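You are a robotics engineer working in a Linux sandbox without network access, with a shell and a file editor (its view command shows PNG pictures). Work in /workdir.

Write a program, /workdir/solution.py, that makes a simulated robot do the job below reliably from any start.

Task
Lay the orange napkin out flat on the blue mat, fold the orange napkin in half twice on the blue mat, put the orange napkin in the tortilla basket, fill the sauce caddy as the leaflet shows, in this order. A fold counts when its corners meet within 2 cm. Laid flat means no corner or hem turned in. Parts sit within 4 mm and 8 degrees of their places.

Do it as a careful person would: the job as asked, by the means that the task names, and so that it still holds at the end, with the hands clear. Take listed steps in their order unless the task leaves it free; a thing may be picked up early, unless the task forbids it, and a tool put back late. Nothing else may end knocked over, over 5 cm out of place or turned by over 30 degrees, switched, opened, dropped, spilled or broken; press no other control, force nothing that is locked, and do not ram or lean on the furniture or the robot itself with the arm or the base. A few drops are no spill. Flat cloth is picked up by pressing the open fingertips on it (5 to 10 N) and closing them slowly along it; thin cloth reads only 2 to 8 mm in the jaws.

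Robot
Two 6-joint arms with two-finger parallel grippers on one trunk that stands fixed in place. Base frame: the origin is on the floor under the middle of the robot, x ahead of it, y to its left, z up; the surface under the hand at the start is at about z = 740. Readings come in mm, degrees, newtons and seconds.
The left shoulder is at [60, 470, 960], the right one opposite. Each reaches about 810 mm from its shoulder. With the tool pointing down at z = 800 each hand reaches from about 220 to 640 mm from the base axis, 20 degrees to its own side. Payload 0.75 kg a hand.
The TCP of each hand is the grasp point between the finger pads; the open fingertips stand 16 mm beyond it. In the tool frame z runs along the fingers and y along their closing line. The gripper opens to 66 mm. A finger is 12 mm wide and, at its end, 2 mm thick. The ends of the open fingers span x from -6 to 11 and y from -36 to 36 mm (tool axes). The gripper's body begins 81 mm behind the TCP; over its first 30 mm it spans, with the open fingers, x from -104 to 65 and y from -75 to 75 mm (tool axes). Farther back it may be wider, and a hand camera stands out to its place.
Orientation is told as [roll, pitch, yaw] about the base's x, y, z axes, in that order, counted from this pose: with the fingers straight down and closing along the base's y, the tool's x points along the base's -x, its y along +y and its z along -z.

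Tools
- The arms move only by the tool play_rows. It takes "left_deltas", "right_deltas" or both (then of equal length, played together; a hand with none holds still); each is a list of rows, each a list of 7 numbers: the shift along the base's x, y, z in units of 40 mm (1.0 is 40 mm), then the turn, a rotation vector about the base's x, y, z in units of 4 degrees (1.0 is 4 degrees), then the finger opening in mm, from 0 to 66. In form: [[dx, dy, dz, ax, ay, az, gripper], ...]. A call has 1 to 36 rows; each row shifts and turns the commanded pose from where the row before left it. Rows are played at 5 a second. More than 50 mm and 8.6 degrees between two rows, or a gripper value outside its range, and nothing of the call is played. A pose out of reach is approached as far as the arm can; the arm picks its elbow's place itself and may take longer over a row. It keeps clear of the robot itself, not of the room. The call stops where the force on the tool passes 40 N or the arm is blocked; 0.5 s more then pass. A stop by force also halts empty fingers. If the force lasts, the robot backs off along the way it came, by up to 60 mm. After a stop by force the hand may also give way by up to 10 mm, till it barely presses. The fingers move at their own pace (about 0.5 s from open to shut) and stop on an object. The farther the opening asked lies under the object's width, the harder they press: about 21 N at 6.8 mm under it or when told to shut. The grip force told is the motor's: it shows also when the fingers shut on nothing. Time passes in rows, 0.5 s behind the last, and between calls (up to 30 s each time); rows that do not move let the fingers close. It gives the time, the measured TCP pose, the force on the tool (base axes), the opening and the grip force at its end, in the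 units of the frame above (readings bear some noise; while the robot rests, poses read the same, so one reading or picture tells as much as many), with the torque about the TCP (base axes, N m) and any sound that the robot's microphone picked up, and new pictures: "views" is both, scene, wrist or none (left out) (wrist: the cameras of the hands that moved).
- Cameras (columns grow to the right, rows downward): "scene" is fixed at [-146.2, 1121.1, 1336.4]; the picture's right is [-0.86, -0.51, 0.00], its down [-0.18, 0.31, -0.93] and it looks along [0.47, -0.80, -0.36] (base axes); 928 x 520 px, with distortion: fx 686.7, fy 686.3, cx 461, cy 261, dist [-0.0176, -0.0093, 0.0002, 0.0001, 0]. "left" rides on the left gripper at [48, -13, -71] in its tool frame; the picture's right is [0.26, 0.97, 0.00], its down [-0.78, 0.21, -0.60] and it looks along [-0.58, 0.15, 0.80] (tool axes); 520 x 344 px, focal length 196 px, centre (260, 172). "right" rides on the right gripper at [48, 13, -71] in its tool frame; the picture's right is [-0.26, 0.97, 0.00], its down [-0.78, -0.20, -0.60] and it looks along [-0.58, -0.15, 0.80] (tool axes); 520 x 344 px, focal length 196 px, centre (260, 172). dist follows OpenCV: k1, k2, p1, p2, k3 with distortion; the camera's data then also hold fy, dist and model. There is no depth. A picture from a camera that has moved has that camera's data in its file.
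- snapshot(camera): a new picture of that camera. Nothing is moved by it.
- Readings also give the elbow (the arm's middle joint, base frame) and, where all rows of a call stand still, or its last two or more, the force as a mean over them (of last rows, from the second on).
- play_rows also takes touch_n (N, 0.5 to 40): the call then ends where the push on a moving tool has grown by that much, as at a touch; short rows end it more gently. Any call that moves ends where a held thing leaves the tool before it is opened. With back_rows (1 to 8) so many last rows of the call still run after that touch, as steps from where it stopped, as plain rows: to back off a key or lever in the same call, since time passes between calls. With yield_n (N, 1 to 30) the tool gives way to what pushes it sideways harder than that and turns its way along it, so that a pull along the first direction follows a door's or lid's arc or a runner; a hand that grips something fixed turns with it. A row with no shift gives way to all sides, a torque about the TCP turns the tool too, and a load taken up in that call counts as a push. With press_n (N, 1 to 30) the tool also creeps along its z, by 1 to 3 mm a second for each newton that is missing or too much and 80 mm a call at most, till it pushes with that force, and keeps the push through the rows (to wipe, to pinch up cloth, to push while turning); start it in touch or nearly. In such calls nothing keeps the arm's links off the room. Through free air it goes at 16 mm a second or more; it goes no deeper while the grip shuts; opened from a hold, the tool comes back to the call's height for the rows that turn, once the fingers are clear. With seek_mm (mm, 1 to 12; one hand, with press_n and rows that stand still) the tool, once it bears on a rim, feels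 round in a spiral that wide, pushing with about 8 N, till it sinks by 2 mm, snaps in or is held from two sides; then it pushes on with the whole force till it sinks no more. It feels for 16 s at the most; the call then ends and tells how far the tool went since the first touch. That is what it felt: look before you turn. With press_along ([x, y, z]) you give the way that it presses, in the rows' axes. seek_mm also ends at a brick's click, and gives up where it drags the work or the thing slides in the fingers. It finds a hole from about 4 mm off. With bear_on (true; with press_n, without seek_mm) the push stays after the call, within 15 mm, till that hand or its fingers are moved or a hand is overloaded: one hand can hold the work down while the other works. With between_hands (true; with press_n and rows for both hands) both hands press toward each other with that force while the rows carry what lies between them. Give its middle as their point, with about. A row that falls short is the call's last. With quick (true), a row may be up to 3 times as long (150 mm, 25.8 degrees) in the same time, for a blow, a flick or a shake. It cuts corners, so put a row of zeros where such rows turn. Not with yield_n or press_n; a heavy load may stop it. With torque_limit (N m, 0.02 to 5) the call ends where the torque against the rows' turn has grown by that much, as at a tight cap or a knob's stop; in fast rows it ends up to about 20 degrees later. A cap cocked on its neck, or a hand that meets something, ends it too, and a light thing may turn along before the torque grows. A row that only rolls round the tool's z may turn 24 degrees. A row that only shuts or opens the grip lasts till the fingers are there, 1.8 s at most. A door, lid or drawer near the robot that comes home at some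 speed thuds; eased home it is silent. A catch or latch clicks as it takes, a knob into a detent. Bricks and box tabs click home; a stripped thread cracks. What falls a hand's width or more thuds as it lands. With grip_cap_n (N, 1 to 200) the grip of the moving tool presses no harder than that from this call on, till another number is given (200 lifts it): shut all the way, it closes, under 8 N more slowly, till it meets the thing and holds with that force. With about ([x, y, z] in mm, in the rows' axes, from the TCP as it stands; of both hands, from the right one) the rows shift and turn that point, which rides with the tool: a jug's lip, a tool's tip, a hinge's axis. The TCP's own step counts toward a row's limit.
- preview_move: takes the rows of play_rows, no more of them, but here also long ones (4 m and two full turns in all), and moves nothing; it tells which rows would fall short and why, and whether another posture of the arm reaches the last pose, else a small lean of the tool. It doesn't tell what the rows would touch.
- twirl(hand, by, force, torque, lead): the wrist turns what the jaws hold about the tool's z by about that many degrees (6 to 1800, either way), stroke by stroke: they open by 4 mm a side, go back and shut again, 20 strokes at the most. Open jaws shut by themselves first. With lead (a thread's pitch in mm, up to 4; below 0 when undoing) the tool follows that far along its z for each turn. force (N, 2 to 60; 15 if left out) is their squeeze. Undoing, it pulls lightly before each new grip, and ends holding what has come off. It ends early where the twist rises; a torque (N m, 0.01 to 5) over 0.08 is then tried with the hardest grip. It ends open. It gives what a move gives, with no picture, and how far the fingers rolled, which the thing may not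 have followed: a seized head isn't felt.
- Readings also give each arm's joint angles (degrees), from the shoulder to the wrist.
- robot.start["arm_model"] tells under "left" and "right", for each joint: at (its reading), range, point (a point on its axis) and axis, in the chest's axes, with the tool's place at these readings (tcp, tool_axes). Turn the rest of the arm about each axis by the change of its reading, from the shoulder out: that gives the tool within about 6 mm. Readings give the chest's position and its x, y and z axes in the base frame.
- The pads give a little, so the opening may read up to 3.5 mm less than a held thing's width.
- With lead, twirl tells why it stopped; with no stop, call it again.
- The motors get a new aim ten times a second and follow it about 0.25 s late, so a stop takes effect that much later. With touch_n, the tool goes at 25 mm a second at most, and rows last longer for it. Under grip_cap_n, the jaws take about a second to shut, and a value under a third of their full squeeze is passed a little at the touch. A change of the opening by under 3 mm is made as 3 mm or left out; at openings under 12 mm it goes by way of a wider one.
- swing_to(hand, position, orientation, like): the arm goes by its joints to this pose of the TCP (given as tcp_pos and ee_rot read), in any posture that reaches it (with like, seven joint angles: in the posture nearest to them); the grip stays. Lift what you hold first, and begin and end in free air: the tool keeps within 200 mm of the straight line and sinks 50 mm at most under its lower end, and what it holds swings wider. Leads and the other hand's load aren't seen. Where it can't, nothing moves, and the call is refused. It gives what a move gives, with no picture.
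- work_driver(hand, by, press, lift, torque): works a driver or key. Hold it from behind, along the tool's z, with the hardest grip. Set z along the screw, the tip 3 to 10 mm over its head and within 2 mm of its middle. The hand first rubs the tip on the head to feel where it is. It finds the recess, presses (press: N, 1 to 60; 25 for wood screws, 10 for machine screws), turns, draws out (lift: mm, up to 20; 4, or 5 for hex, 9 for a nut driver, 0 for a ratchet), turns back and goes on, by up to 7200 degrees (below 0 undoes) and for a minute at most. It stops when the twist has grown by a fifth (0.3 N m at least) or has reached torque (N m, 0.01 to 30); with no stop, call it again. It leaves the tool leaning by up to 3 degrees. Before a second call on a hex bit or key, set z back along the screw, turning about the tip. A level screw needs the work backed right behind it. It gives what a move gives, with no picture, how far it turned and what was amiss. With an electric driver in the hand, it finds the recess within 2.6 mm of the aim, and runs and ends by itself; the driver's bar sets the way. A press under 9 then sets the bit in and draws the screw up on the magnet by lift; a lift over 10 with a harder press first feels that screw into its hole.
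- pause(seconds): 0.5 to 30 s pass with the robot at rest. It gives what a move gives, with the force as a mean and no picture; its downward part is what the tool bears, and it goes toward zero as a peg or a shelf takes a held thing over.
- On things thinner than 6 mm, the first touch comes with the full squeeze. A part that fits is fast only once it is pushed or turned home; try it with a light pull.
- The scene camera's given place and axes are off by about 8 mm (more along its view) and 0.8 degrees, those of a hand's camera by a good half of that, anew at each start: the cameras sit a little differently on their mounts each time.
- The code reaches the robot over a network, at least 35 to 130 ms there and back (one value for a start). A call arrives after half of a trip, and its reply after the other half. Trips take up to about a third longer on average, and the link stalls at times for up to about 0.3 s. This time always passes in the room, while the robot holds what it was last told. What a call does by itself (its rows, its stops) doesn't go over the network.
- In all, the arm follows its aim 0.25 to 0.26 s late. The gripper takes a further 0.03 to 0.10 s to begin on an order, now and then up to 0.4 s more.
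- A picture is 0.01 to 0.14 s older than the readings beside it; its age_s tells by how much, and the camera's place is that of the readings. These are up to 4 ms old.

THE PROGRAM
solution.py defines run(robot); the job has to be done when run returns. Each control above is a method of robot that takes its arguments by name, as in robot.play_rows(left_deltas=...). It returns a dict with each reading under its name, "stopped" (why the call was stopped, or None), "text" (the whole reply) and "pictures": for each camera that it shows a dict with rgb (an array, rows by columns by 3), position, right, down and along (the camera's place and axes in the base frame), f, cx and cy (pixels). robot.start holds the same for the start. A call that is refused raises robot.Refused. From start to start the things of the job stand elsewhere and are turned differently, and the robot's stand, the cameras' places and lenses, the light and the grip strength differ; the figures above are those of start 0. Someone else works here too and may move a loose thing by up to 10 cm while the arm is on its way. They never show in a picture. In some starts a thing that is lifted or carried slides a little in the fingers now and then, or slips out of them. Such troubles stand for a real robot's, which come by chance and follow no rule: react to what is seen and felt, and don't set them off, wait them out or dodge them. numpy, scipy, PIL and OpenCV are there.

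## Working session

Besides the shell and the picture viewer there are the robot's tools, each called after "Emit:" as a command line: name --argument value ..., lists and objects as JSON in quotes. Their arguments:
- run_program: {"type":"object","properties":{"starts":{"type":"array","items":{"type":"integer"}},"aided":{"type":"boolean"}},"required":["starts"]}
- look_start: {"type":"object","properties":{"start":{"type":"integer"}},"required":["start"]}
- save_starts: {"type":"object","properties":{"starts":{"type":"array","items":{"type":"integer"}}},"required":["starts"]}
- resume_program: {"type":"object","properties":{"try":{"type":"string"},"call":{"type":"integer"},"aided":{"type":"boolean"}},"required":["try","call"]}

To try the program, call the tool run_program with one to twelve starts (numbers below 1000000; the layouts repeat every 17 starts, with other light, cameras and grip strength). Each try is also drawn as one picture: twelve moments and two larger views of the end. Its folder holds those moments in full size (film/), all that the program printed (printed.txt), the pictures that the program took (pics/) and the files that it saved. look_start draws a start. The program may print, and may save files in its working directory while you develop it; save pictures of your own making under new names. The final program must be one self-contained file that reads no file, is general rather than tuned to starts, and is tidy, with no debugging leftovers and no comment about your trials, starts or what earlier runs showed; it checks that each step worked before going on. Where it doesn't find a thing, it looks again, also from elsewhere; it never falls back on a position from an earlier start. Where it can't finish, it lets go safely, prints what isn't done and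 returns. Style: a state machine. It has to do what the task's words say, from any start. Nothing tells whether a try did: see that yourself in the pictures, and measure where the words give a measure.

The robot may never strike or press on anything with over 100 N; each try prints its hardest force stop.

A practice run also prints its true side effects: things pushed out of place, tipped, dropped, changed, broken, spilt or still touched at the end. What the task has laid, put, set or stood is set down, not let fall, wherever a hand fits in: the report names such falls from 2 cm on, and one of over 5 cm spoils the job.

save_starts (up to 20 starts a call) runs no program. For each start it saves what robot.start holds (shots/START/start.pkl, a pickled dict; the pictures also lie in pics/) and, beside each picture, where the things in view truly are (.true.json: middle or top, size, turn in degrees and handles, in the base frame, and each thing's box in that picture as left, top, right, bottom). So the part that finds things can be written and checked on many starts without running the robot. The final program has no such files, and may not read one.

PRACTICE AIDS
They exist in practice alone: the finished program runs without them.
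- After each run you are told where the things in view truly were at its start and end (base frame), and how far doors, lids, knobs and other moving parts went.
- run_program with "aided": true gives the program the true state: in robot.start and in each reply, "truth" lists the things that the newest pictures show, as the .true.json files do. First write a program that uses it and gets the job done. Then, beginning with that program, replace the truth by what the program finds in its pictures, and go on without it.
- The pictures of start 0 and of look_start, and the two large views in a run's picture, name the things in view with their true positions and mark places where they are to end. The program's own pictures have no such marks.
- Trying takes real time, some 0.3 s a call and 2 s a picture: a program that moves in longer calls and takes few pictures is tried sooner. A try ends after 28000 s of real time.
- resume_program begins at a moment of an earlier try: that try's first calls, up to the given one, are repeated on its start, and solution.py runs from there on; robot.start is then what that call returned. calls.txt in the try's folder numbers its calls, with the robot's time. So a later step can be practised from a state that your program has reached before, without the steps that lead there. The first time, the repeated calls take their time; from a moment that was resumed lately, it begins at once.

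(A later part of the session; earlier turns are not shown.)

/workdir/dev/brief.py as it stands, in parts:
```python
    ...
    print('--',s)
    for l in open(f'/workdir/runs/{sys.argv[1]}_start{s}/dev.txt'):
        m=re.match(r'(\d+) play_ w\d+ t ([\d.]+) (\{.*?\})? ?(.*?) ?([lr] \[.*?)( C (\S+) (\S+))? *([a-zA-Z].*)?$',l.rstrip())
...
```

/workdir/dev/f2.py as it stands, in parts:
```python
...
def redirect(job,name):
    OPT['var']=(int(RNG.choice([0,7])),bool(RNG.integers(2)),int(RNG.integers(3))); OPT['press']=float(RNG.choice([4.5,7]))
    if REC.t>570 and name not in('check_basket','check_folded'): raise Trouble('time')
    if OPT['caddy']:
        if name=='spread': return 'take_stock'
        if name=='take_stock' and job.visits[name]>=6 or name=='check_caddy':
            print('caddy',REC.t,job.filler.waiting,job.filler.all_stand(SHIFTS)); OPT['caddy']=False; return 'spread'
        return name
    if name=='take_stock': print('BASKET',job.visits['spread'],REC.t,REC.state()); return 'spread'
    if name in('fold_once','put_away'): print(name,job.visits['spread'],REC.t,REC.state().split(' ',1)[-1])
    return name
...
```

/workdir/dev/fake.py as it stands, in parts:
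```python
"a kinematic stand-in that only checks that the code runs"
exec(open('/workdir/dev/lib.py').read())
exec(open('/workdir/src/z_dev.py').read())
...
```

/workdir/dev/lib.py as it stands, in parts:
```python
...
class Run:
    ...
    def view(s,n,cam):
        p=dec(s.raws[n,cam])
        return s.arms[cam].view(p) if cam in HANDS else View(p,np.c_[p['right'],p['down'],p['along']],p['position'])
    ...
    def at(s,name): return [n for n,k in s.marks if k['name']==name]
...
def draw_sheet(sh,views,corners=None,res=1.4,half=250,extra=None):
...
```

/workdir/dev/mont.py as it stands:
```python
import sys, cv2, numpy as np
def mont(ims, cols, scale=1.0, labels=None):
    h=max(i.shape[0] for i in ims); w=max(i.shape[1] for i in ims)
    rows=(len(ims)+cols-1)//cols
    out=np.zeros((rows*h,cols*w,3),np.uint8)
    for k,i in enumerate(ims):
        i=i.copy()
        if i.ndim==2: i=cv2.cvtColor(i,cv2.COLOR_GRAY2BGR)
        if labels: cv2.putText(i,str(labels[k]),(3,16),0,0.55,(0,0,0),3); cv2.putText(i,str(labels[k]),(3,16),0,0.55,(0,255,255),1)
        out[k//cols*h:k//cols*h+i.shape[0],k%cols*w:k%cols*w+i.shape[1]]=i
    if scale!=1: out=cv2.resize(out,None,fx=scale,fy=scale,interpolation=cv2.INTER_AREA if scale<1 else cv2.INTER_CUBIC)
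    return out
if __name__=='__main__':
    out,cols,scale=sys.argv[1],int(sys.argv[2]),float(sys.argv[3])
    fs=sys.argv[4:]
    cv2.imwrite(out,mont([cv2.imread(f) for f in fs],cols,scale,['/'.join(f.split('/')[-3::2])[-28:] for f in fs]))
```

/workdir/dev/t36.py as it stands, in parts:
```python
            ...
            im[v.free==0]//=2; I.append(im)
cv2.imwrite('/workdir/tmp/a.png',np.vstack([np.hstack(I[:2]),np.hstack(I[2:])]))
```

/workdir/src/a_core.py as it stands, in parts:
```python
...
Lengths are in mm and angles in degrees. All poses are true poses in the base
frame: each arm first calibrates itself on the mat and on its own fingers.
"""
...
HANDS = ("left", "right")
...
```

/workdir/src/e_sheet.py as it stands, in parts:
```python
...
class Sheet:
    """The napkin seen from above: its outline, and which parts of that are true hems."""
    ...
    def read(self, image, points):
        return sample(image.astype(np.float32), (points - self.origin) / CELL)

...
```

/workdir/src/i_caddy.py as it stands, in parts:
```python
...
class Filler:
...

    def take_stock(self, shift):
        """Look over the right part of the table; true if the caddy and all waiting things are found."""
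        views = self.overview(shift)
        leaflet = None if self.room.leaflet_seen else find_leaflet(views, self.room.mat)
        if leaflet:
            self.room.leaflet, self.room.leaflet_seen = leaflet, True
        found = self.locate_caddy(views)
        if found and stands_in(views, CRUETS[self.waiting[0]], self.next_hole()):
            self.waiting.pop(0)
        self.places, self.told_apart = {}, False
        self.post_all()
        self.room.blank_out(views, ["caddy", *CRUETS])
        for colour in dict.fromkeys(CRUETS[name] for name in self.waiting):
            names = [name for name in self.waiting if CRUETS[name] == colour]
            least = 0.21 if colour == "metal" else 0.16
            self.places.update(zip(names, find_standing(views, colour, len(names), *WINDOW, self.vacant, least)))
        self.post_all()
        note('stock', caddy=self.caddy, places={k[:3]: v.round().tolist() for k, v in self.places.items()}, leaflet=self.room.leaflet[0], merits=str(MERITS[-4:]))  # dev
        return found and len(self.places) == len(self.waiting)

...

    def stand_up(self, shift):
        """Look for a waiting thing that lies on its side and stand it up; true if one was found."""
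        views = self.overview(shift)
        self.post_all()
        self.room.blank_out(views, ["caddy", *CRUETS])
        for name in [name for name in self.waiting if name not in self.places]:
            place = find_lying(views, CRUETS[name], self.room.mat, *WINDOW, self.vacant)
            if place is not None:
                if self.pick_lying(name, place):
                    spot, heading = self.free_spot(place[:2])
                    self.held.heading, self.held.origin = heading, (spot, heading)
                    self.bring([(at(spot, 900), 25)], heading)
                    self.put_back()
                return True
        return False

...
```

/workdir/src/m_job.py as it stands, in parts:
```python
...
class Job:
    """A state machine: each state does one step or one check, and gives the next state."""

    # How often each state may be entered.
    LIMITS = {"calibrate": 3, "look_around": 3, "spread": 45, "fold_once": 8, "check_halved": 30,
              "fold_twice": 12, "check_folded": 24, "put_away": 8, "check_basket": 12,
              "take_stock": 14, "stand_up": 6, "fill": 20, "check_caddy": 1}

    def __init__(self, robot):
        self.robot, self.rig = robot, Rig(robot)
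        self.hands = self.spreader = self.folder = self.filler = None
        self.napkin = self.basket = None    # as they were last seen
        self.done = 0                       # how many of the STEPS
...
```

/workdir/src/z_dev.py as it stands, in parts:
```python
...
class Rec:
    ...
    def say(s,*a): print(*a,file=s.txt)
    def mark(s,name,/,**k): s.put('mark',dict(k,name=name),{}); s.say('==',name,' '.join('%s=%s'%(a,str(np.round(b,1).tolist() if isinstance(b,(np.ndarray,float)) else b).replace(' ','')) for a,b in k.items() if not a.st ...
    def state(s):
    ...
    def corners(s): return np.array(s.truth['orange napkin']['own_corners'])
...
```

Emit:
run_program --starts '[34,35,36,46,48,50,40,41,47,45,49,44]' --aided true

```text
start 34: the program ran to its end; ended at 584 s after 294 calls; force stops 0; side effects: none; picture: runs/027_start34/film.png
truly, at the start (base frame, mm): orange napkin middle [616.0, 375.0, 756.0], its own corners [[530.0, 439.0, 758.0], [594.0, 327.0, 742.0], [627.0, 339.0, 783.0], [661.0, 456.0, 741.0]], 29% lying open; blue mat top [435.0, -25.0, 742.0], turned -90.0 degrees; tortilla basket top [364.0, 324.0, 745.0], turned -99.0 degrees; sauce caddy middle [503.0, -440.0, 770.0], turned -93.0 degrees; red sauce bottle middle [370.0, -510.0, 801.0], turned -91.0 degrees; green sauce bottle middle [376.0, -275.0, 801.0], turned -39.0 degrees; yellow sauce bottle middle [331.0, -442.0, 801.0], turned -48.0 degrees; salt shaker middle [441.0, -279.0, 774.0], turned 178.0 degrees; pepper shaker middle [265.0, -353.0, 774.0], turned -121.0 degrees; chili shaker middle [279.0, -272.0, 774.0], turned -51.0 degrees; tortilla basket middle [364.0, 324.0, 757.0], turned -99.0 degrees
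truly, at the end (base frame, mm): orange napkin middle [504.0, -56.0, 752.0], its own corners [[566.0, 127.0, 747.0], [337.0, -32.0, 746.0], [491.0, -155.0, 768.0], [488.0, -127.0, 766.0]], 43% lying open; blue mat top [435.0, -25.0, 742.0], turned -90.0 degrees; tortilla basket top [364.0, 324.0, 745.0], turned -99.0 degrees; sauce caddy middle [503.0, -440.0, 770.0], turned -93.0 degrees; red sauce bottle middle [370.0, -510.0, 801.0], turned -91.0 degrees; green sauce bottle middle [376.0, -275.0, 801.0], turned -39.0 degrees; yellow sauce bottle middle [331.0, -442.0, 801.0], turned -48.0 degrees; salt shaker middle [441.0, -279.0, 774.0], turned 178.0 degrees; pepper shaker middle [265.0, -353.0, 774.0], turned -121.0 degrees; chili shaker middle [279.0, -272.0, 774.0], turned -51.0 degrees; tortilla basket middle [364.0, 324.0, 757.0], turned -99.0 degrees
fold_once 6 226.7 P[285,286,287,290,397,414] o0.98
put_away 6 338.4 P[3,5,8,18,20,22] o0.27
Stopped: time. Not done: lay the napkin out flat; fold the napkin in half twice; put the napkin in the basket; fill the sauce caddy.

start 35: the program ran to its end; ended at 574 s after 292 calls; force stops 0; side effects: none; picture: runs/027_start35/film.png
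truly, at the start (base frame, mm): orange napkin middle [632.0, 350.0, 757.0], its own corners [[578.0, 420.0, 750.0], [616.0, 300.0, 742.0], [625.0, 305.0, 773.0], [661.0, 452.0, 741.0]], 29% lying open; blue mat top [435.0, -25.0, 742.0], turned -90.0 degrees; tortilla basket top [371.0, 336.0, 745.0], turned -105.0 degrees; sauce caddy middle [524.0, -326.0, 770.0], turned 4.0 degrees; red sauce bottle middle [431.0, -456.0, 801.0], turned -97.0 degrees; green sauce bottle middle [525.0, -538.0, 801.0], turned -116.0 degrees; yellow sauce bottle middle [304.0, -421.0, 801.0], turned -2.0 degrees; salt shaker middle [319.0, -536.0, 774.0], turned -150.0 degrees; pepper shaker middle [358.0, -344.0, 774.0], turned -111.0 degrees; chili shaker middle [305.0, -280.0, 774.0], turned 34.0 degrees; tortilla basket middle [371.0, 336.0, 757.0], turned -105.0 degrees; sauce caddy leaflet middle [766.0, -216.0, 873.0], turned -89.0 degrees
truly, at the end (base frame, mm): orange napkin middle [418.0, -21.0, 744.0], its own corners [[567.0, -157.0, 747.0], [286.0, -168.0, 743.0], [265.0, 123.0, 743.0], [561.0, 127.0, 747.0]], 95% lying open; blue mat top [435.0, -25.0, 742.0], turned -90.0 degrees; sauce caddy middle [524.0, -326.0, 770.0], turned 4.0 degrees; red sauce bottle middle [431.0, -456.0, 801.0], turned -97.0 degrees; green sauce bottle middle [525.0, -538.0, 801.0], turned -116.0 degrees; yellow sauce bottle middle [304.0, -421.0, 801.0], turned -2.0 degrees; salt shaker middle [319.0, -536.0, 774.0], turned -150.0 degrees; pepper shaker middle [358.0, -344.0, 774.0], turned -111.0 degrees; chili shaker middle [305.0, -280.0, 774.0], turned 34.0 degrees; tortilla basket middle [371.0, 336.0, 757.0], turned -105.0 degrees
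Stopped: time. Not done: lay the napkin out flat; fold the napkin in half twice; put the napkin in the basket; fill the sauce caddy.

start 36: the program ran to its end; ended at 574 s after 281 calls; force stops 0; side effects: none; picture: runs/027_start36/film.png
truly, at the start (base frame, mm): orange napkin middle [658.0, 301.0, 759.0], its own corners [[594.0, 377.0, 741.0], [626.0, 243.0, 742.0], [650.0, 278.0, 783.0], [682.0, 394.0, 741.0]], 28% lying open; blue mat top [435.0, -25.0, 742.0], turned -90.0 degrees; tortilla basket top [391.0, 338.0, 745.0], turned -95.0 degrees; sauce caddy middle [577.0, -348.0, 770.0], turned 163.0 degrees; red sauce bottle middle [299.0, -459.0, 801.0], turned -44.0 degrees; green sauce bottle middle [379.0, -415.0, 801.0], turned 96.0 degrees; yellow sauce bottle middle [410.0, -481.0, 801.0], turned 113.0 degrees; salt shaker middle [354.0, -280.0, 774.0], turned 141.0 degrees; pepper shaker middle [391.0, -574.0, 774.0], turned -77.0 degrees; chili shaker middle [345.0, -347.0, 774.0], turned -110.0 degrees; tortilla basket middle [391.0, 338.0, 757.0], turned -95.0 degrees
truly, at the end (base frame, mm): orange napkin middle [488.0, 0.0, 752.0], its own corners [[348.0, -8.0, 742.0], [568.0, -160.0, 762.0], [409.0, 48.0, 749.0], [527.0, 129.0, 750.0]], 44% lying open; blue mat top [435.0, -25.0, 742.0], turned -90.0 degrees; tortilla basket top [391.0, 338.0, 745.0], turned -95.0 degrees; sauce caddy middle [577.0, -348.0, 770.0], turned 163.0 degrees; red sauce bottle middle [299.0, -459.0, 801.0], turned -44.0 degrees; green sauce bottle middle [379.0, -415.0, 801.0], turned 96.0 degrees; yellow sauce bottle middle [410.0, -481.0, 801.0], turned 113.0 degrees; salt shaker middle [354.0, -280.0, 774.0], turned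 141.0 degrees; pepper shaker middle [391.0, -574.0, 774.0], turned -77.0 degrees; chili shaker middle [345.0, -347.0, 774.0], turned -110.0 degrees; tortilla basket middle [391.0, 338.0, 757.0], turned -95.0 degrees
Stopped: time. Not done: lay the napkin out flat; fold the napkin in half twice; put the napkin in the basket; fill the sauce caddy.

start 46: the program ran to its end; ended at 577 s after 292 calls; force stops 0; side effects: none; picture: runs/027_start46/film.png
truly, at the start (base frame, mm): orange napkin middle [648.0, 243.0, 757.0], its own corners [[565.0, 309.0, 742.0], [608.0, 185.0, 742.0], [637.0, 211.0, 775.0], [667.0, 330.0, 741.0]], 29% lying open; blue mat top [435.0, -75.0, 742.0], turned -90.0 degrees; tortilla basket top [369.0, 320.0, 745.0], turned -89.0 degrees; sauce caddy middle [554.0, -383.0, 770.0], turned -92.0 degrees; red sauce bottle middle [349.0, -354.0, 801.0], turned -96.0 degrees; green sauce bottle middle [413.0, -381.0, 801.0], turned -107.0 degrees; yellow sauce bottle middle [279.0, -361.0, 801.0], turned 68.0 degrees; salt shaker middle [412.0, -527.0, 774.0], turned 87.0 degrees; pepper shaker middle [313.0, -468.0, 774.0], turned -8.0 degrees; chili shaker middle [286.0, -298.0, 774.0], turned -164.0 degrees; tortilla basket middle [369.0, 320.0, 757.0], turned -89.0 degrees; sauce caddy leaflet middle [763.0, -178.0, 873.0], turned -93.0 degrees
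truly, at the end (base frame, mm): orange napkin middle [330.0, -126.0, 747.0], its own corners [[257.0, -185.0, 746.0], [262.0, -194.0, 743.0], [260.0, -198.0, 751.0], [273.0, -187.0, 743.0]], 27% lying open; blue mat top [435.0, -75.0, 742.0], turned -90.0 degrees; tortilla basket top [369.0, 320.0, 745.0], turned -89.0 degrees; sauce caddy middle [554.0, -383.0, 770.0], turned -92.0 degrees; red sauce bottle middle [349.0, -354.0, 801.0], turned -96.0 degrees; green sauce bottle middle [413.0, -381.0, 801.0], turned -107.0 degrees; yellow sauce bottle middle [279.0, -361.0, 801.0], turned 68.0 degrees; salt shaker middle [412.0, -527.0, 774.0], turned 87.0 degrees; pepper shaker middle [313.0, -468.0, 774.0], turned -8.0 degrees; chili shaker middle [286.0, -298.0, 774.0], turned -164.0 degrees; tortilla basket middle [369.0, 320.0, 757.0], turned -89.0 degrees
fold_once 7 270.0 P[289,289,292,294,412,412] o0.97
fold_once 13 513.2 P[285,291,294,296,410,415] o0.97
Stopped: time. Not done: put the napkin in the basket; fill the sauce caddy.

start 48: the program ran to its end; ended at 585 s after 338 calls; force stops 0; side effects: none; picture: runs/027_start48/film.png
truly, at the start (base frame, mm): orange napkin middle [622.0, 322.0, 756.0], its own corners [[569.0, 413.0, 745.0], [580.0, 281.0, 742.0], [669.0, 308.0, 773.0], [667.0, 412.0, 741.0]], 31% lying open; blue mat top [435.0, -25.0, 742.0], turned -90.0 degrees; tortilla basket top [397.0, 309.0, 745.0], turned -87.0 degrees; sauce caddy middle [605.0, -408.0, 770.0], turned -80.0 degrees; red sauce bottle middle [401.0, -324.0, 801.0], turned 94.0 degrees; green sauce bottle middle [449.0, -409.0, 801.0], turned -45.0 degrees; yellow sauce bottle middle [478.0, -518.0, 801.0], turned 147.0 degrees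; salt shaker middle [392.0, -569.0, 774.0], turned 9.0 degrees; pepper shaker middle [386.0, -476.0, 774.0], turned -60.0 degrees; chili shaker middle [346.0, -308.0, 774.0], turned -84.0 degrees; tortilla basket middle [397.0, 309.0, 757.0], turned -87.0 degrees; sauce caddy leaflet middle [802.0, -230.0, 873.0], turned -90.0 degrees
truly, at the end (base frame, mm): orange napkin middle [330.0, -103.0, 749.0], its own corners [[265.0, -164.0, 745.0], [261.0, -164.0, 746.0], [267.0, -184.0, 744.0], [265.0, -164.0, 755.0]], 25% lying open; blue mat top [435.0, -25.0, 742.0], turned -90.0 degrees; tortilla basket top [397.0, 309.0, 745.0], turned -87.0 degrees; sauce caddy middle [605.0, -408.0, 770.0], turned -80.0 degrees; red sauce bottle middle [401.0, -324.0, 801.0], turned 94.0 degrees; green sauce bottle middle [449.0, -409.0, 801.0], turned -45.0 degrees; yellow sauce bottle middle [478.0, -518.0, 801.0], turned 147.0 degrees; salt shaker middle [392.0, -569.0, 774.0], turned 9.0 degrees; pepper shaker middle [386.0, -476.0, 774.0], turned -60.0 degrees; chili shaker middle [346.0, -308.0, 774.0], turned -84.0 degrees; tortilla basket middle [397.0, 309.0, 757.0], turned -87.0 degrees
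fold_once 4 154.6 P[288,288,291,296,409,413] o0.97
fold_once 9 526.8 P[275,282,289,290,400,403] o0.96
Stopped: time. Not done: put the napkin in the basket; fill the sauce caddy.

start 50: the program ran to its end; ended at 598 s after 313 calls; force stops 0; side effects: none; picture: runs/027_start50/film.png
truly, at the start (base frame, mm): orange napkin middle [619.0, 338.0, 756.0], its own corners [[592.0, 433.0, 741.0], [580.0, 301.0, 741.0], [664.0, 345.0, 763.0], [656.0, 404.0, 741.0]], 25% lying open; blue mat top [435.0, -25.0, 742.0], turned -90.0 degrees; tortilla basket top [372.0, 365.0, 745.0], turned -82.0 degrees; sauce caddy middle [593.0, -385.0, 770.0], turned -102.0 degrees; red sauce bottle middle [462.0, -302.0, 801.0], turned 83.0 degrees; green sauce bottle middle [453.0, -372.0, 801.0], turned 111.0 degrees; yellow sauce bottle middle [379.0, -442.0, 801.0], turned 165.0 degrees; salt shaker middle [319.0, -360.0, 774.0], turned -98.0 degrees; pepper shaker middle [262.0, -271.0, 774.0], turned -14.0 degrees; chili shaker middle [264.0, -520.0, 774.0], turned -13.0 degrees; tortilla basket middle [372.0, 365.0, 757.0], turned -82.0 degrees
truly, at the end (base frame, mm): orange napkin middle [455.0, 18.0, 753.0], its own corners [[356.0, 70.0, 756.0], [357.0, -73.0, 751.0], [401.0, -8.0, 743.0], [555.0, 134.0, 746.0]], 37% lying open; blue mat top [435.0, -25.0, 742.0], turned -90.0 degrees; tortilla basket top [372.0, 365.0, 745.0], turned -82.0 degrees; sauce caddy middle [593.0, -385.0, 770.0], turned -102.0 degrees; red sauce bottle middle [462.0, -302.0, 801.0], turned 83.0 degrees; green sauce bottle middle [453.0, -372.0, 801.0], turned 111.0 degrees; yellow sauce bottle middle [379.0, -442.0, 801.0], turned 165.0 degrees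; salt shaker middle [319.0, -360.0, 774.0], turned -98.0 degrees; pepper shaker middle [262.0, -271.0, 774.0], turned -14.0 degrees; chili shaker middle [264.0, -520.0, 774.0], turned -13.0 degrees; tortilla basket middle [372.0, 365.0, 757.0], turned -82.0 degrees
fold_once 7 230.7 P[284,287,288,294,402,413] o0.99
Stopped: time. Not done: lay the napkin out flat; fold the napkin in half twice; put the napkin in the basket; fill the sauce caddy.

start 40: the program ran to its end; ended at 591 s after 355 calls; force stops 0; side effects: none; picture: runs/027_start40/film.png
truly, at the start (base frame, mm): orange napkin middle [645.0, 225.0, 755.0], its own corners [[578.0, 315.0, 753.0], [599.0, 180.0, 742.0], [637.0, 208.0, 782.0], [689.0, 306.0, 741.0]], 29% lying open; blue mat top [485.0, -75.0, 742.0], turned -90.0 degrees; tortilla basket top [398.0, 312.0, 745.0], turned -95.0 degrees; sauce caddy middle [629.0, -454.0, 770.0], turned 124.0 degrees; red sauce bottle middle [420.0, -589.0, 801.0], turned -160.0 degrees; green sauce bottle middle [484.0, -305.0, 801.0], turned -82.0 degrees; yellow sauce bottle middle [411.0, -353.0, 801.0], turned 119.0 degrees; salt shaker middle [334.0, -353.0, 774.0], turned 61.0 degrees; pepper shaker middle [440.0, -418.0, 774.0], turned -76.0 degrees; chili shaker middle [363.0, -436.0, 774.0], turned -93.0 degrees; tortilla basket middle [398.0, 312.0, 757.0], turned -95.0 degrees
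truly, at the end (base frame, mm): orange napkin middle [468.0, -23.0, 744.0], its own corners [[337.0, 114.0, 765.0], [348.0, -145.0, 758.0], [598.0, -182.0, 753.0], [612.0, 106.0, 755.0]], 96% lying open; blue mat top [485.0, -75.0, 742.0], turned -90.0 degrees; tortilla basket top [398.0, 312.0, 745.0], turned -95.0 degrees; sauce caddy middle [629.0, -454.0, 770.0], turned 124.0 degrees; red sauce bottle middle [644.0, -524.0, 807.0], turned -114.0 degrees; green sauce bottle middle [608.0, -470.0, 807.0], turned -59.0 degrees; yellow sauce bottle middle [570.0, -414.0, 807.0], turned 171.0 degrees; salt shaker middle [694.0, -490.0, 780.0], turned -117.0 degrees; pepper shaker middle [658.0, -436.0, 780.0], turned 158.0 degrees; chili shaker middle [620.0, -381.0, 780.0], turned 110.0 degrees; tortilla basket middle [398.0, 312.0, 757.0], turned -95.0 degrees
caddy 311.7 [] True
Stopped: time. Not done: lay the napkin out flat; fold the napkin in half twice; put the napkin in the basket; fill the sauce caddy.

start 41: the program ran to its end; ended at 582 s after 372 calls; force stops 0; side effects: none; picture: runs/027_start41/film.png
truly, at the start (base frame, mm): orange napkin middle [664.0, 321.0, 757.0], its own corners [[572.0, 371.0, 752.0], [631.0, 256.0, 742.0], [662.0, 281.0, 772.0], [686.0, 397.0, 741.0]], 29% lying open; blue mat top [485.0, -75.0, 742.0], turned -90.0 degrees; tortilla basket top [396.0, 308.0, 745.0], turned -89.0 degrees; sauce caddy middle [626.0, -377.0, 771.0], turned 51.0 degrees; red sauce bottle middle [320.0, -448.0, 801.0], turned -134.0 degrees; green sauce bottle middle [533.0, -607.0, 801.0], turned 72.0 degrees; yellow sauce bottle middle [419.0, -385.0, 801.0], turned -6.0 degrees; salt shaker middle [372.0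, -513.0, 774.0], turned -80.0 degrees; pepper shaker middle [424.0, -324.0, 774.0], turned -47.0 degrees; chili shaker middle [330.0, -320.0, 774.0], turned -116.0 degrees; tortilla basket middle [396.0, 308.0, 757.0], turned -89.0 degrees; sauce caddy leaflet middle [854.0, -266.0, 873.0], turned -90.0 degrees
truly, at the end (base frame, mm): orange napkin middle [462.0, -23.0, 749.0], its own corners [[508.0, 79.0, 743.0], [324.0, 0.0, 762.0], [326.0, -130.0, 753.0], [608.0, -116.0, 751.0]], 62% lying open; blue mat top [485.0, -75.0, 742.0], turned -90.0 degrees; tortilla basket top [396.0, 308.0, 745.0], turned -89.0 degrees; sauce caddy middle [627.0, -376.0, 771.0], turned 51.0 degrees; red sauce bottle middle [565.0, -410.0, 808.0], turned 125.0 degrees; green sauce bottle middle [608.0, -360.0, 808.0], turned 59.0 degrees; yellow sauce bottle middle [646.0, -309.0, 809.0], turned -44.0 degrees; salt shaker middle [612.0, -450.0, 780.0], turned 74.0 degrees; pepper shaker middle [654.0, -398.0, 781.0], turned 52.0 degrees; chili shaker middle [695.0, -347.0, 781.0], turned -139.0 degrees; tortilla basket middle [396.0, 308.0, 757.0], turned -89.0 degrees
caddy 378.3 [] True
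Stopped: time. Not done: lay the napkin out flat; fold the napkin in half twice; put the napkin in the basket; fill the sauce caddy.

start 47: the program ran to its end; ended at 590 s after 345 calls; force stops 0; side effects: none; picture: runs/027_start47/film.png
truly, at the start (base frame, mm): orange napkin middle [631.0, 324.0, 757.0], its own corners [[590.0, 429.0, 741.0], [584.0, 293.0, 741.0], [693.0, 325.0, 758.0], [682.0, 424.0, 741.0]], 31% lying open; blue mat top [435.0, -25.0, 742.0], turned -90.0 degrees; sauce caddy middle [564.0, -359.0, 770.0], turned -5.0 degrees; red sauce bottle middle [361.0, -541.0, 801.0], turned -160.0 degrees; green sauce bottle middle [345.0, -349.0, 801.0], turned 97.0 degrees; yellow sauce bottle middle [272.0, -303.0, 801.0], turned 92.0 degrees; salt shaker middle [433.0, -493.0, 774.0], turned 40.0 degrees; pepper shaker middle [279.0, -420.0, 774.0], turned 88.0 degrees; chili shaker middle [411.0, -324.0, 774.0], turned 88.0 degrees; tortilla basket middle [373.0, 314.0, 757.0], turned -86.0 degrees
truly, at the end (base frame, mm): orange napkin middle [409.0, 12.0, 747.0], its own corners [[568.0, -109.0, 743.0], [280.0, -106.0, 758.0], [260.0, 105.0, 743.0], [455.0, 129.0, 743.0]], 70% lying open; blue mat top [435.0, -25.0, 742.0], turned -90.0 degrees; sauce caddy middle [564.0, -359.0, 770.0], turned -5.0 degrees; red sauce bottle middle [500.0, -326.0, 807.0], turned -32.0 degrees; green sauce bottle middle [566.0, -332.0, 807.0], turned 123.0 degrees; yellow sauce bottle middle [658.0, -394.0, 786.0], turned 25.0 degrees; salt shaker middle [433.0, -493.0, 774.0], turned 40.0 degrees; pepper shaker middle [279.0, -420.0, 774.0], turned 88.0 degrees; chili shaker middle [411.0, -324.0, 774.0], turned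 88.0 degrees; tortilla basket middle [373.0, 314.0, 757.0], turned -86.0 degrees
caddy 299.1 ['yellow bottle', 'salt shaker', 'pepper shaker', 'chili shaker'] False
fold_once 4 409.8 P[275,288,292,297,401,414] o0.96
put_away 4 470.7 P[6,6,7,12,12,17] o0.27
Stopped: time. Not done: lay the napkin out flat; fold the napkin in half twice; put the napkin in the basket; fill the sauce caddy.

start 45: the program ran to its end; ended at 580 s after 354 calls; force stops 0; side effects: none; picture: runs/027_start45/film.png
truly, at the start (base frame, mm): orange napkin middle [651.0, 311.0, 755.0], its own corners [[594.0, 389.0, 755.0], [611.0, 269.0, 741.0], [699.0, 312.0, 763.0], [711.0, 398.0, 741.0]], 27% lying open; blue mat top [435.0, -25.0, 742.0], turned -90.0 degrees; tortilla basket top [374.0, 365.0, 745.0], turned -81.0 degrees; sauce caddy middle [595.0, -357.0, 770.0], turned -95.0 degrees; red sauce bottle middle [401.0, -395.0, 801.0], turned -176.0 degrees; green sauce bottle middle [366.0, -308.0, 801.0], turned -139.0 degrees; yellow sauce bottle middle [256.0, -374.0, 801.0], turned -155.0 degrees; salt shaker middle [277.0, -299.0, 774.0], turned 17.0 degrees; pepper shaker middle [335.0, -379.0, 774.0], turned -110.0 degrees; chili shaker middle [433.0, -541.0, 774.0], turned -46.0 degrees; tortilla basket middle [374.0, 365.0, 757.0], turned -81.0 degrees; sauce caddy leaflet middle [797.0, -260.0, 873.0], turned -91.0 degrees
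truly, at the end (base frame, mm): orange napkin middle [342.0, -99.0, 746.0], its own corners [[274.0, -185.0, 743.0], [273.0, -156.0, 743.0], [276.0, -158.0, 743.0], [279.0, -157.0, 752.0]], 27% lying open; blue mat top [435.0, -25.0, 742.0], turned -90.0 degrees; tortilla basket top [374.0, 365.0, 745.0], turned -81.0 degrees; sauce caddy middle [595.0, -357.0, 770.0], turned -95.0 degrees; red sauce bottle middle [274.0, -496.0, 758.0], turned -89.0 degrees; green sauce bottle middle [366.0, -308.0, 801.0], turned -139.0 degrees; yellow sauce bottle middle [256.0, -374.0, 801.0], turned -155.0 degrees; salt shaker middle [277.0, -299.0, 774.0], turned 17.0 degrees; pepper shaker middle [335.0, -379.0, 774.0], turned -110.0 degrees; chili shaker middle [433.0, -541.0, 774.0], turned -46.0 degrees; tortilla basket middle [374.0, 365.0, 757.0], turned -81.0 degrees
caddy 337.0 ['red bottle', 'green bottle', 'yellow bottle', 'salt shaker', 'pepper shaker', 'chili shaker'] False
fold_once 4 441.8 P[288,289,293,297,410,416] o0.99
Stopped: time. Not done: lay the napkin out flat; fold the napkin in half twice; put the napkin in the basket; fill the sauce caddy.

start 49: the program ran to its end; ended at 581 s after 314 calls; force stops 12, the hardest at 57 N; side effects: none; picture: runs/027_start49/film.png
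truly, at the start (base frame, mm): orange napkin middle [643.0, 284.0, 755.0], its own corners [[594.0, 369.0, 754.0], [592.0, 254.0, 742.0], [688.0, 274.0, 764.0], [708.0, 354.0, 741.0]], 29% lying open; blue mat top [435.0, -25.0, 742.0], turned -90.0 degrees; tortilla basket top [338.0, 355.0, 745.0], turned -91.0 degrees; sauce caddy middle [597.0, -484.0, 770.0], turned 72.0 degrees; red sauce bottle middle [370.0, -333.0, 801.0], turned 55.0 degrees; green sauce bottle middle [542.0, -324.0, 801.0], turned -66.0 degrees; yellow sauce bottle middle [385.0, -418.0, 801.0], turned 54.0 degrees; salt shaker middle [459.0, -296.0, 774.0], turned 16.0 degrees; pepper shaker middle [313.0, -534.0, 774.0], turned -6.0 degrees; chili shaker middle [273.0, -296.0, 774.0], turned 11.0 degrees; tortilla basket middle [338.0, 355.0, 757.0], turned -91.0 degrees
truly, at the end (base frame, mm): orange napkin middle [490.0, 27.0, 751.0], its own corners [[373.0, 96.0, 743.0], [409.0, 86.0, 745.0], [398.0, -9.0, 753.0], [532.0, -79.0, 754.0]], 35% lying open; blue mat top [435.0, -25.0, 742.0], turned -90.0 degrees; tortilla basket top [338.0, 355.0, 745.0], turned -91.0 degrees; sauce caddy middle [597.0, -484.0, 770.0], turned 72.0 degrees; red sauce bottle middle [375.0, -332.0, 801.0], turned 58.0 degrees; green sauce bottle middle [542.0, -324.0, 801.0], turned -66.0 degrees; yellow sauce bottle middle [385.0, -417.0, 801.0], turned 49.0 degrees; salt shaker middle [459.0, -296.0, 774.0], turned 16.0 degrees; pepper shaker middle [313.0, -534.0, 774.0], turned -6.0 degrees; chili shaker middle [273.0, -296.0, 774.0], turned 11.0 degrees; tortilla basket middle [338.0, 355.0, 757.0], turned -91.0 degrees
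caddy 366.9 ['red bottle', 'green bottle', 'yellow bottle', 'salt shaker', 'pepper shaker', 'chili shaker'] False
Stopped: time. Not done: lay the napkin out flat; fold the napkin in half twice; put the napkin in the basket; fill the sauce caddy.

start 44: the program ran to its end; ended at 584 s after 332 calls; force stops 0; side effects: none; picture: runs/027_start44/film.png
truly, at the start (base frame, mm): orange napkin middle [626.0, 282.0, 756.0], its own corners [[609.0, 392.0, 742.0], [561.0, 264.0, 742.0], [653.0, 257.0, 768.0], [707.0, 330.0, 741.0]], 31% lying open; blue mat top [435.0, -25.0, 742.0], turned -90.0 degrees; tortilla basket top [374.0, 339.0, 745.0], turned -101.0 degrees; sauce caddy middle [555.0, -408.0, 770.0], turned 6.0 degrees; red sauce bottle middle [336.0, -434.0, 801.0], turned -9.0 degrees; green sauce bottle middle [418.0, -577.0, 801.0], turned -168.0 degrees; yellow sauce bottle middle [394.0, -421.0, 801.0], turned 99.0 degrees; salt shaker middle [277.0, -450.0, 774.0], turned 87.0 degrees; pepper shaker middle [315.0, -328.0, 774.0], turned -46.0 degrees; chili shaker middle [484.0, -298.0, 774.0], turned 98.0 degrees; sauce caddy leaflet middle [794.0, -191.0, 873.0], turned -88.0 degrees; tortilla basket middle [374.0, 339.0, 757.0], turned -101.0 degrees
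truly, at the end (base frame, mm): orange napkin middle [413.0, -23.0, 744.0], its own corners [[555.0, -169.0, 745.0], [564.0, 116.0, 745.0], [269.0, 126.0, 747.0], [298.0, -153.0, 751.0]], 95% lying open; blue mat top [435.0, -25.0, 742.0], turned -90.0 degrees; tortilla basket top [374.0, 339.0, 745.0], turned -101.0 degrees; sauce caddy middle [556.0, -408.0, 770.0], turned 6.0 degrees; red sauce bottle middle [489.0, -389.0, 807.0], turned 42.0 degrees; green sauce bottle middle [290.0, -581.0, 758.0], turned 100.0 degrees; yellow sauce bottle middle [394.0, -421.0, 801.0], turned 99.0 degrees; salt shaker middle [277.0, -450.0, 774.0], turned 87.0 degrees; pepper shaker middle [315.0, -328.0, 774.0], turned -46.0 degrees; chili shaker middle [484.0, -298.0, 774.0], turned 98.0 degrees; tortilla basket middle [374.0, 339.0, 757.0], turned -101.0 degrees
caddy 373.5 ['green bottle', 'yellow bottle', 'salt shaker', 'pepper shaker', 'chili shaker'] False
Stopped: time. Not done: lay the napkin out flat; fold the napkin in half twice; put the napkin in the basket; fill the sauce caddy.
```

```bash
cd /workdir; cat > dev/ev.py <<'E'
"compact event list of runs: ev.py PREFIX starts"
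import sys,re
for s in sys.argv[2:]:
    out=[]
    for l in open(f'/workdir/runs/{sys.argv[1]}_start{s}/dev.txt'):
        if not l.startswith('=='): continue
        w=l.split(); k=dict(x.split('=',1) for x in w[2:] if '=' in x); n=w[1]
        if n=='state': st=k['to']; call=k['n']; t=k['t']
        if n=='state' and st not in('spread','check_halved','check_folded','fill','calibrate','look_around','take_stock','stand_up'): out.append(f"\n  {st}#{call}")
        if n in('look','inbasket'):
            P=re.search(r'P\[(.*?)\]',l); P=P.group(1).split(',') if P else ['?']*6
            out.append(('\n  ' if st=='spread' and out and len(''.join(out).split('\n')[-1])>150 else '')+f"[{call}:{float(k['area']):.0f}"+({'check_halved':f' h{P[1]}','check_folded':f' q{P[5]}','check_basket':f' b{P[5]}'}.get(st,''))+']')
        if n=='pinch': out.append(k['s']+k['k']+('+' if eval(k['w'].replace('np.float64',''))[2]>0.4 else '-'))
        if n=='two': out.append('hem%.0f'%float(k['hem']))
        if n=='taut': out.append('T%.0f'%float(k['span']))
        if n=='shake' and k['on']=='True': out.append('sh')
        if n in('slip','lost','untaken','blocked','one'): out.append(n.upper())
        if n=='mid2': out.append('behind%s,w%s'%(k['behind'],k['w']))
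        if n=='nudged': out.append('N'+''.join(k.values()).replace('.0',''))
    print('---',s,' '.join(out))
E
python3 dev/ev.py 027 34 35 36 46 48 50
```

```text
--- 34 [30:0] ONE lN+ [48:22] hem94 lN+ rN- rN+ T142 [71:44] hem224 lS+ rS+ T242 [84:89] hem284 lS+ rS- rS- rS- UNTAKEN [103:86] hem278 lS+ rS+ T270 [119:96] 
  fold_once#122 lS- rS+ lS+ [132:47 h9] 
  fold_twice#135 lS+ behind0.5,w1.7 [146:46 h11] N[-0,10] [156:46 h10] 
  fold_twice#159 lS+ behind0.0,w2.0 [168:26 q28] N[-6,-11] [178:27 q22] 
  put_away#181 lS+ 
  check_basket#192 [192:27 b26] [194:0] ONE lN+ [210:17] hem0 lN+ rN+ T188 sh SLIP [229:14] hem0 lN+ rN+ T131 sh [246:20] hem0 lN+ rN+ T181 [263:17] hem0 lN+ rN+ T258 [276:27] hem54 lN+ rN+ T260 sh
--- 35 [30:0] ONE lN+ [46:18] hem0 lN+ rN+ T240 [62:37] hem146 lS- rS+ lS+ T252 sh [83:91] hem288 lS+ rS- rS- rS- UNTAKEN [102:90] hem278 lE+ rE- rE- rE- UNTAKEN [121:90] hem268 lN+ rN+ T239 [135:76] hem252 lE+ rE+ T248 sh 
  [149:77] hem276 lN+ rN+ T235 [163:80] hem292 lE+ rE+ T269 [179:96] hem294 lE+ rE+ T266 [192:96] hem292 lE+ rE+ T268 sh [209:96] hem286 lE+ rE+ T268 [222:93] hem286 lE+ rE+ T269 sh [236:94] ONE rN+ 
  [247:38] hem86 lN+ rN+ T242 [261:79] hem294 lE+ rE+ T268 [277:96] hem294 lS+ rS+ T270 sh
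--- 36 [30:0] ONE lN+ [43:16] hem0 lN+ rN+ T168 sh [61:30] hem66 lN+ rN+ T188 [77:35] hem102 lN+ rN+ T264 sh [94:29] hem124 lE+ rE+ T139 [110:40] hem0 lN+ rN+ T165 [126:38] ONE rN+ [140:11] hem46 lN+ rN+ T213 sh 
  [155:26] hem0 lN+ rN+ T255 sh [170:35] hem100 lN+ rN- rN+ T237 [190:28] hem70 lN+ rN+ T206 sh [207:28] hem86 lN+ rN+ T246 [223:24] ONE rN+ [234:10] hem0 lN+ rN+ T189 sh [251:22] hem0 lN+ rN+ T262 
  [267:38] hem26 lN+ rN+ T263
--- 46 [30:0] ONE lN+ [44:21] hem78 lN+ rN+ T226 [60:32] hem116 lS+ rS+ T174 [75:60] hem186 lN+ rN+ T255 [94:82] hem294 lS+ rS- rS- rS- UNTAKEN [110:82] hem292 lE+ rE- rE+ T270 sh [133:96] 
  fold_once#136 lE+ rE+ [146:48 h21] 
  fold_twice#149 lS+ behind1.0,w1.7 [160:48 h13] 
  fold_twice#163 lS+ behind0.0,w1.7 [175:32 q249] [178:32] hem48 lN+ rN+ T257 sh [195:54] ONE lN+ [209:34] hem118 lN+ rN+ T262 sh [226:29] hem106 lE+ rE+ T174 [240:72] hem288 lS+ rS+ T268 
  [256:95] 
  fold_once#259 lS+ rS+ [266:47 h13] 
  fold_twice#269 lS+ behind0.0,w2.0 [277:25 q17] N[-4,-18] [288:26 q17]
--- 48 [30:0] ONE lN+ [46:31] hem140 lN+ rN+ T218 [62:45] hem244 lE- rE+ lE- lE+ T246 sh [87:97] 
  fold_once#90 lE+ rE+ [97:48 h7] 
  fold_twice#100 lS+ behind1.0,w1.6 [108:48 h21] 
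  fold_twice#111 lS+ behind1.0,w1.6 [119:48 h22] 
  fold_twice#122 lS+ behind1.0,w1.9 [130:48 h22] 
  fold_twice#133 lS+ behind1.0,w2.2 [144:48 h23] N[-4,6] [155:48 h11] 
  fold_twice#158 lS+ behind1.0,w1.6 [166:48 h21] 
  fold_twice#169 lS+ behind0.0,w2.2 [178:25 q74] N[-22,-1] [189:25 q79] N[-15,-0] [200:26 q85] N[-9,5] [211:27 q98] N[-12,6] [222:27 q113] [225:27] hem116 lN+ rN+ T256 
  [242:49] hem260 lS- rS+ lS- lS- UNTAKEN [267:49] hem232 lE- rE+ lE- lE- UNTAKEN [289:50] hem258 lE+ rE+ T271 [302:94] 
  fold_once#305 lS+ rS+ [312:47 h8] N[-5,-2][-7,1] [323:46 h6] 
  fold_twice#326 lS+ behind0.0,w2.4 [334:24 q21]
--- 50 [30:0] ONE lN+ [43:24] hem142 lN+ rN+ T196 [56:60] hem268 lE+ rE+ SLIP [71:42] hem170 lN+ rN+ T261 sh [88:55] hem308 lE+ rE+ T270 [101:74] hem294 lS+ rS+ T271 [117:98] 
  fold_once#120 lS- rS+ lS- lS+ [141:51 h32] N[-17,0][-6,-5] [151:50 h12] 
  fold_twice#154 lS+ behind0.0,w1.6 [162:25 q44] N[-10,0] [172:25 q38] N[-10,1] [182:26 q45] N[4,-16] [193:26 q29] N[2,-23] [203:27 q34] N[-1,-14] [213:27 q48] [216:28] ONE rN+ 
  [227:28] hem90 lN+ rN+ T255 [243:23] hem94 lN+ rN+ T244 [256:22] hem50 lN+ rN+ T256 [272:23] hem108 lN+ rN+ T239 [285:22] hem102 lN+ rN+ T261 [301:26] ONE lN+
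```

```bash
cd /workdir; cat > dev/tops.py <<'E'
"top views at look marks: tops.py PREFIX 48#97 48#108 ... [half=170] [res=1.1] [cols=4]"
exec(open('/workdir/dev/lib.py').read())
o=dict(half=170,res=1.15,cols=4); o.update({a.split('=')[0]:float(a.split('=')[1]) for a in sys.argv[2:] if '=' in a}); R={}; I=[]
for a in sys.argv[2:]:
    if '=' in a: continue
    s,ns=a.split('#'); r=R.setdefault(s,None) or Run(f'{sys.argv[1]}_start{s}'); R[s]=r
    for n in ns.split(','):
        n=min(m for m in r.at('look')+r.at('inbasket') if m>=int(n)); V=[r.view(*x) for x in r.raws if n-1<=x[0]<=n and x[1] in HANDS]; c=r.corners[n]
        sh=Sheet(V,c.mean(0),half=300); sh=Sheet(V,sh.middle if sh.area else c.mean(0),half=260); im=draw_sheet(sh,V,None,res=o['res'],half=o['half']); m=sh.origin+260
        for i,p in enumerate(c):
            q=(int((m[1]+o['half']-p[1])/o['res']),int((m[0]+o['half']-p[0])/o['res'])); cv2.circle(im,q,3,[(0,0,255),(255,0,0),(0,255,255),(255,0,255)][i],-1); cv2.putText(im,'%d'%(p[2]-742),(q[0]+4,q[1]+(-5,12)[i%2]),0,0.33,(255,255,255),1)
        cv2.putText(im,f'{s}#{n}',(2,12),0,0.45,(255,255,255),1); I.append(im)
k=int(o['cols']); I+=[I[0]*0]*(-len(I)%k); cv2.imwrite('/workdir/tmp/a.png',np.vstack([np.hstack(I[i:i+k]) for i in range(0,len(I),k)]))
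E
python3 dev/tops.py 027 48#97,108,166,178 50#141,151,162,172 34#132,156,168,178; grep -h "== pinch\|== miss\|mid2" runs/027_start48/dev.txt | sed -n 7,32p | cut -c1-100
```

```text
== pinch s=l k=E n=2 op=63 roll=8 un=1.0 F=4.5 w=(1.9,1.9,1.9) rl=0.5 
== pinch s=l k=E n=0 op=43 roll=8 un=1.0 F=4.5 w=(0.8,0.8,0.8) rl=-1.0 
== pinch s=r k=E n=0 op=43 roll=8 un=1.0 F=4.5 w=(1.6,1.6,1.6) rl=-2.2 
== miss s=l short=[3.4,0.0] over=[0.0,0.0] 
== miss s=r short=[3.8,0.0] over=[0.0,0.0] 
== pinch s=l k=S n=0 op=41 roll=8 un=0.0 F=4.5 w=(1.6,1.6,1.6) rl=8.5 
== mid2 behind=1.0 w=1.6 
== miss s=l short=[5.0,0.1] over=[0.0,0.0] 
== miss s=r short=[1.4,0.5] over=[0.0,0.0] 
== pinch s=l k=S n=0 op=46 roll=8 un=1.0 F=4.5 w=(1.6,1.6,1.6) rl=0.6 
== mid2 behind=1.0 w=1.6 
== miss s=l short=[5.5,0.6] over=[0.0,0.0] 
== miss s=r short=[1.3,0.0] over=[0.0,0.0] 
== pinch s=l k=S n=0 op=51 roll=8 un=1.0 F=4.5 w=(1.9,1.9,1.9) rl=0.5 
== mid2 behind=1.0 w=1.9 
== miss s=l short=[4.5,3.5] over=[0.0,0.0] 
== miss s=r short=[1.4,0.5] over=[0.0,0.0] 
== pinch s=l k=S n=0 op=51 roll=8 un=1.0 F=4.5 w=(2.2,2.2,2.2) rl=0.4 
== mid2 behind=1.0 w=2.2 
== miss s=l short=[4.1,6.0] over=[0.0,0.0] 
== miss s=r short=[1.4,0.5] over=[0.0,0.0] 
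== miss s=l short=[3.5,0.0] over=[0.0,0.0] 
== miss s=r short=[1.8,0.0] over=[0.0,0.0] 
== pinch s=l k=S n=0 op=51 roll=8 un=1.0 F=4.5 w=(1.6,1.6,1.6) rl=0.4 
== mid2 behind=1.0 w=1.6 
== miss s=l short=[3.5,4.0] over=[0.0,0.0] 
```

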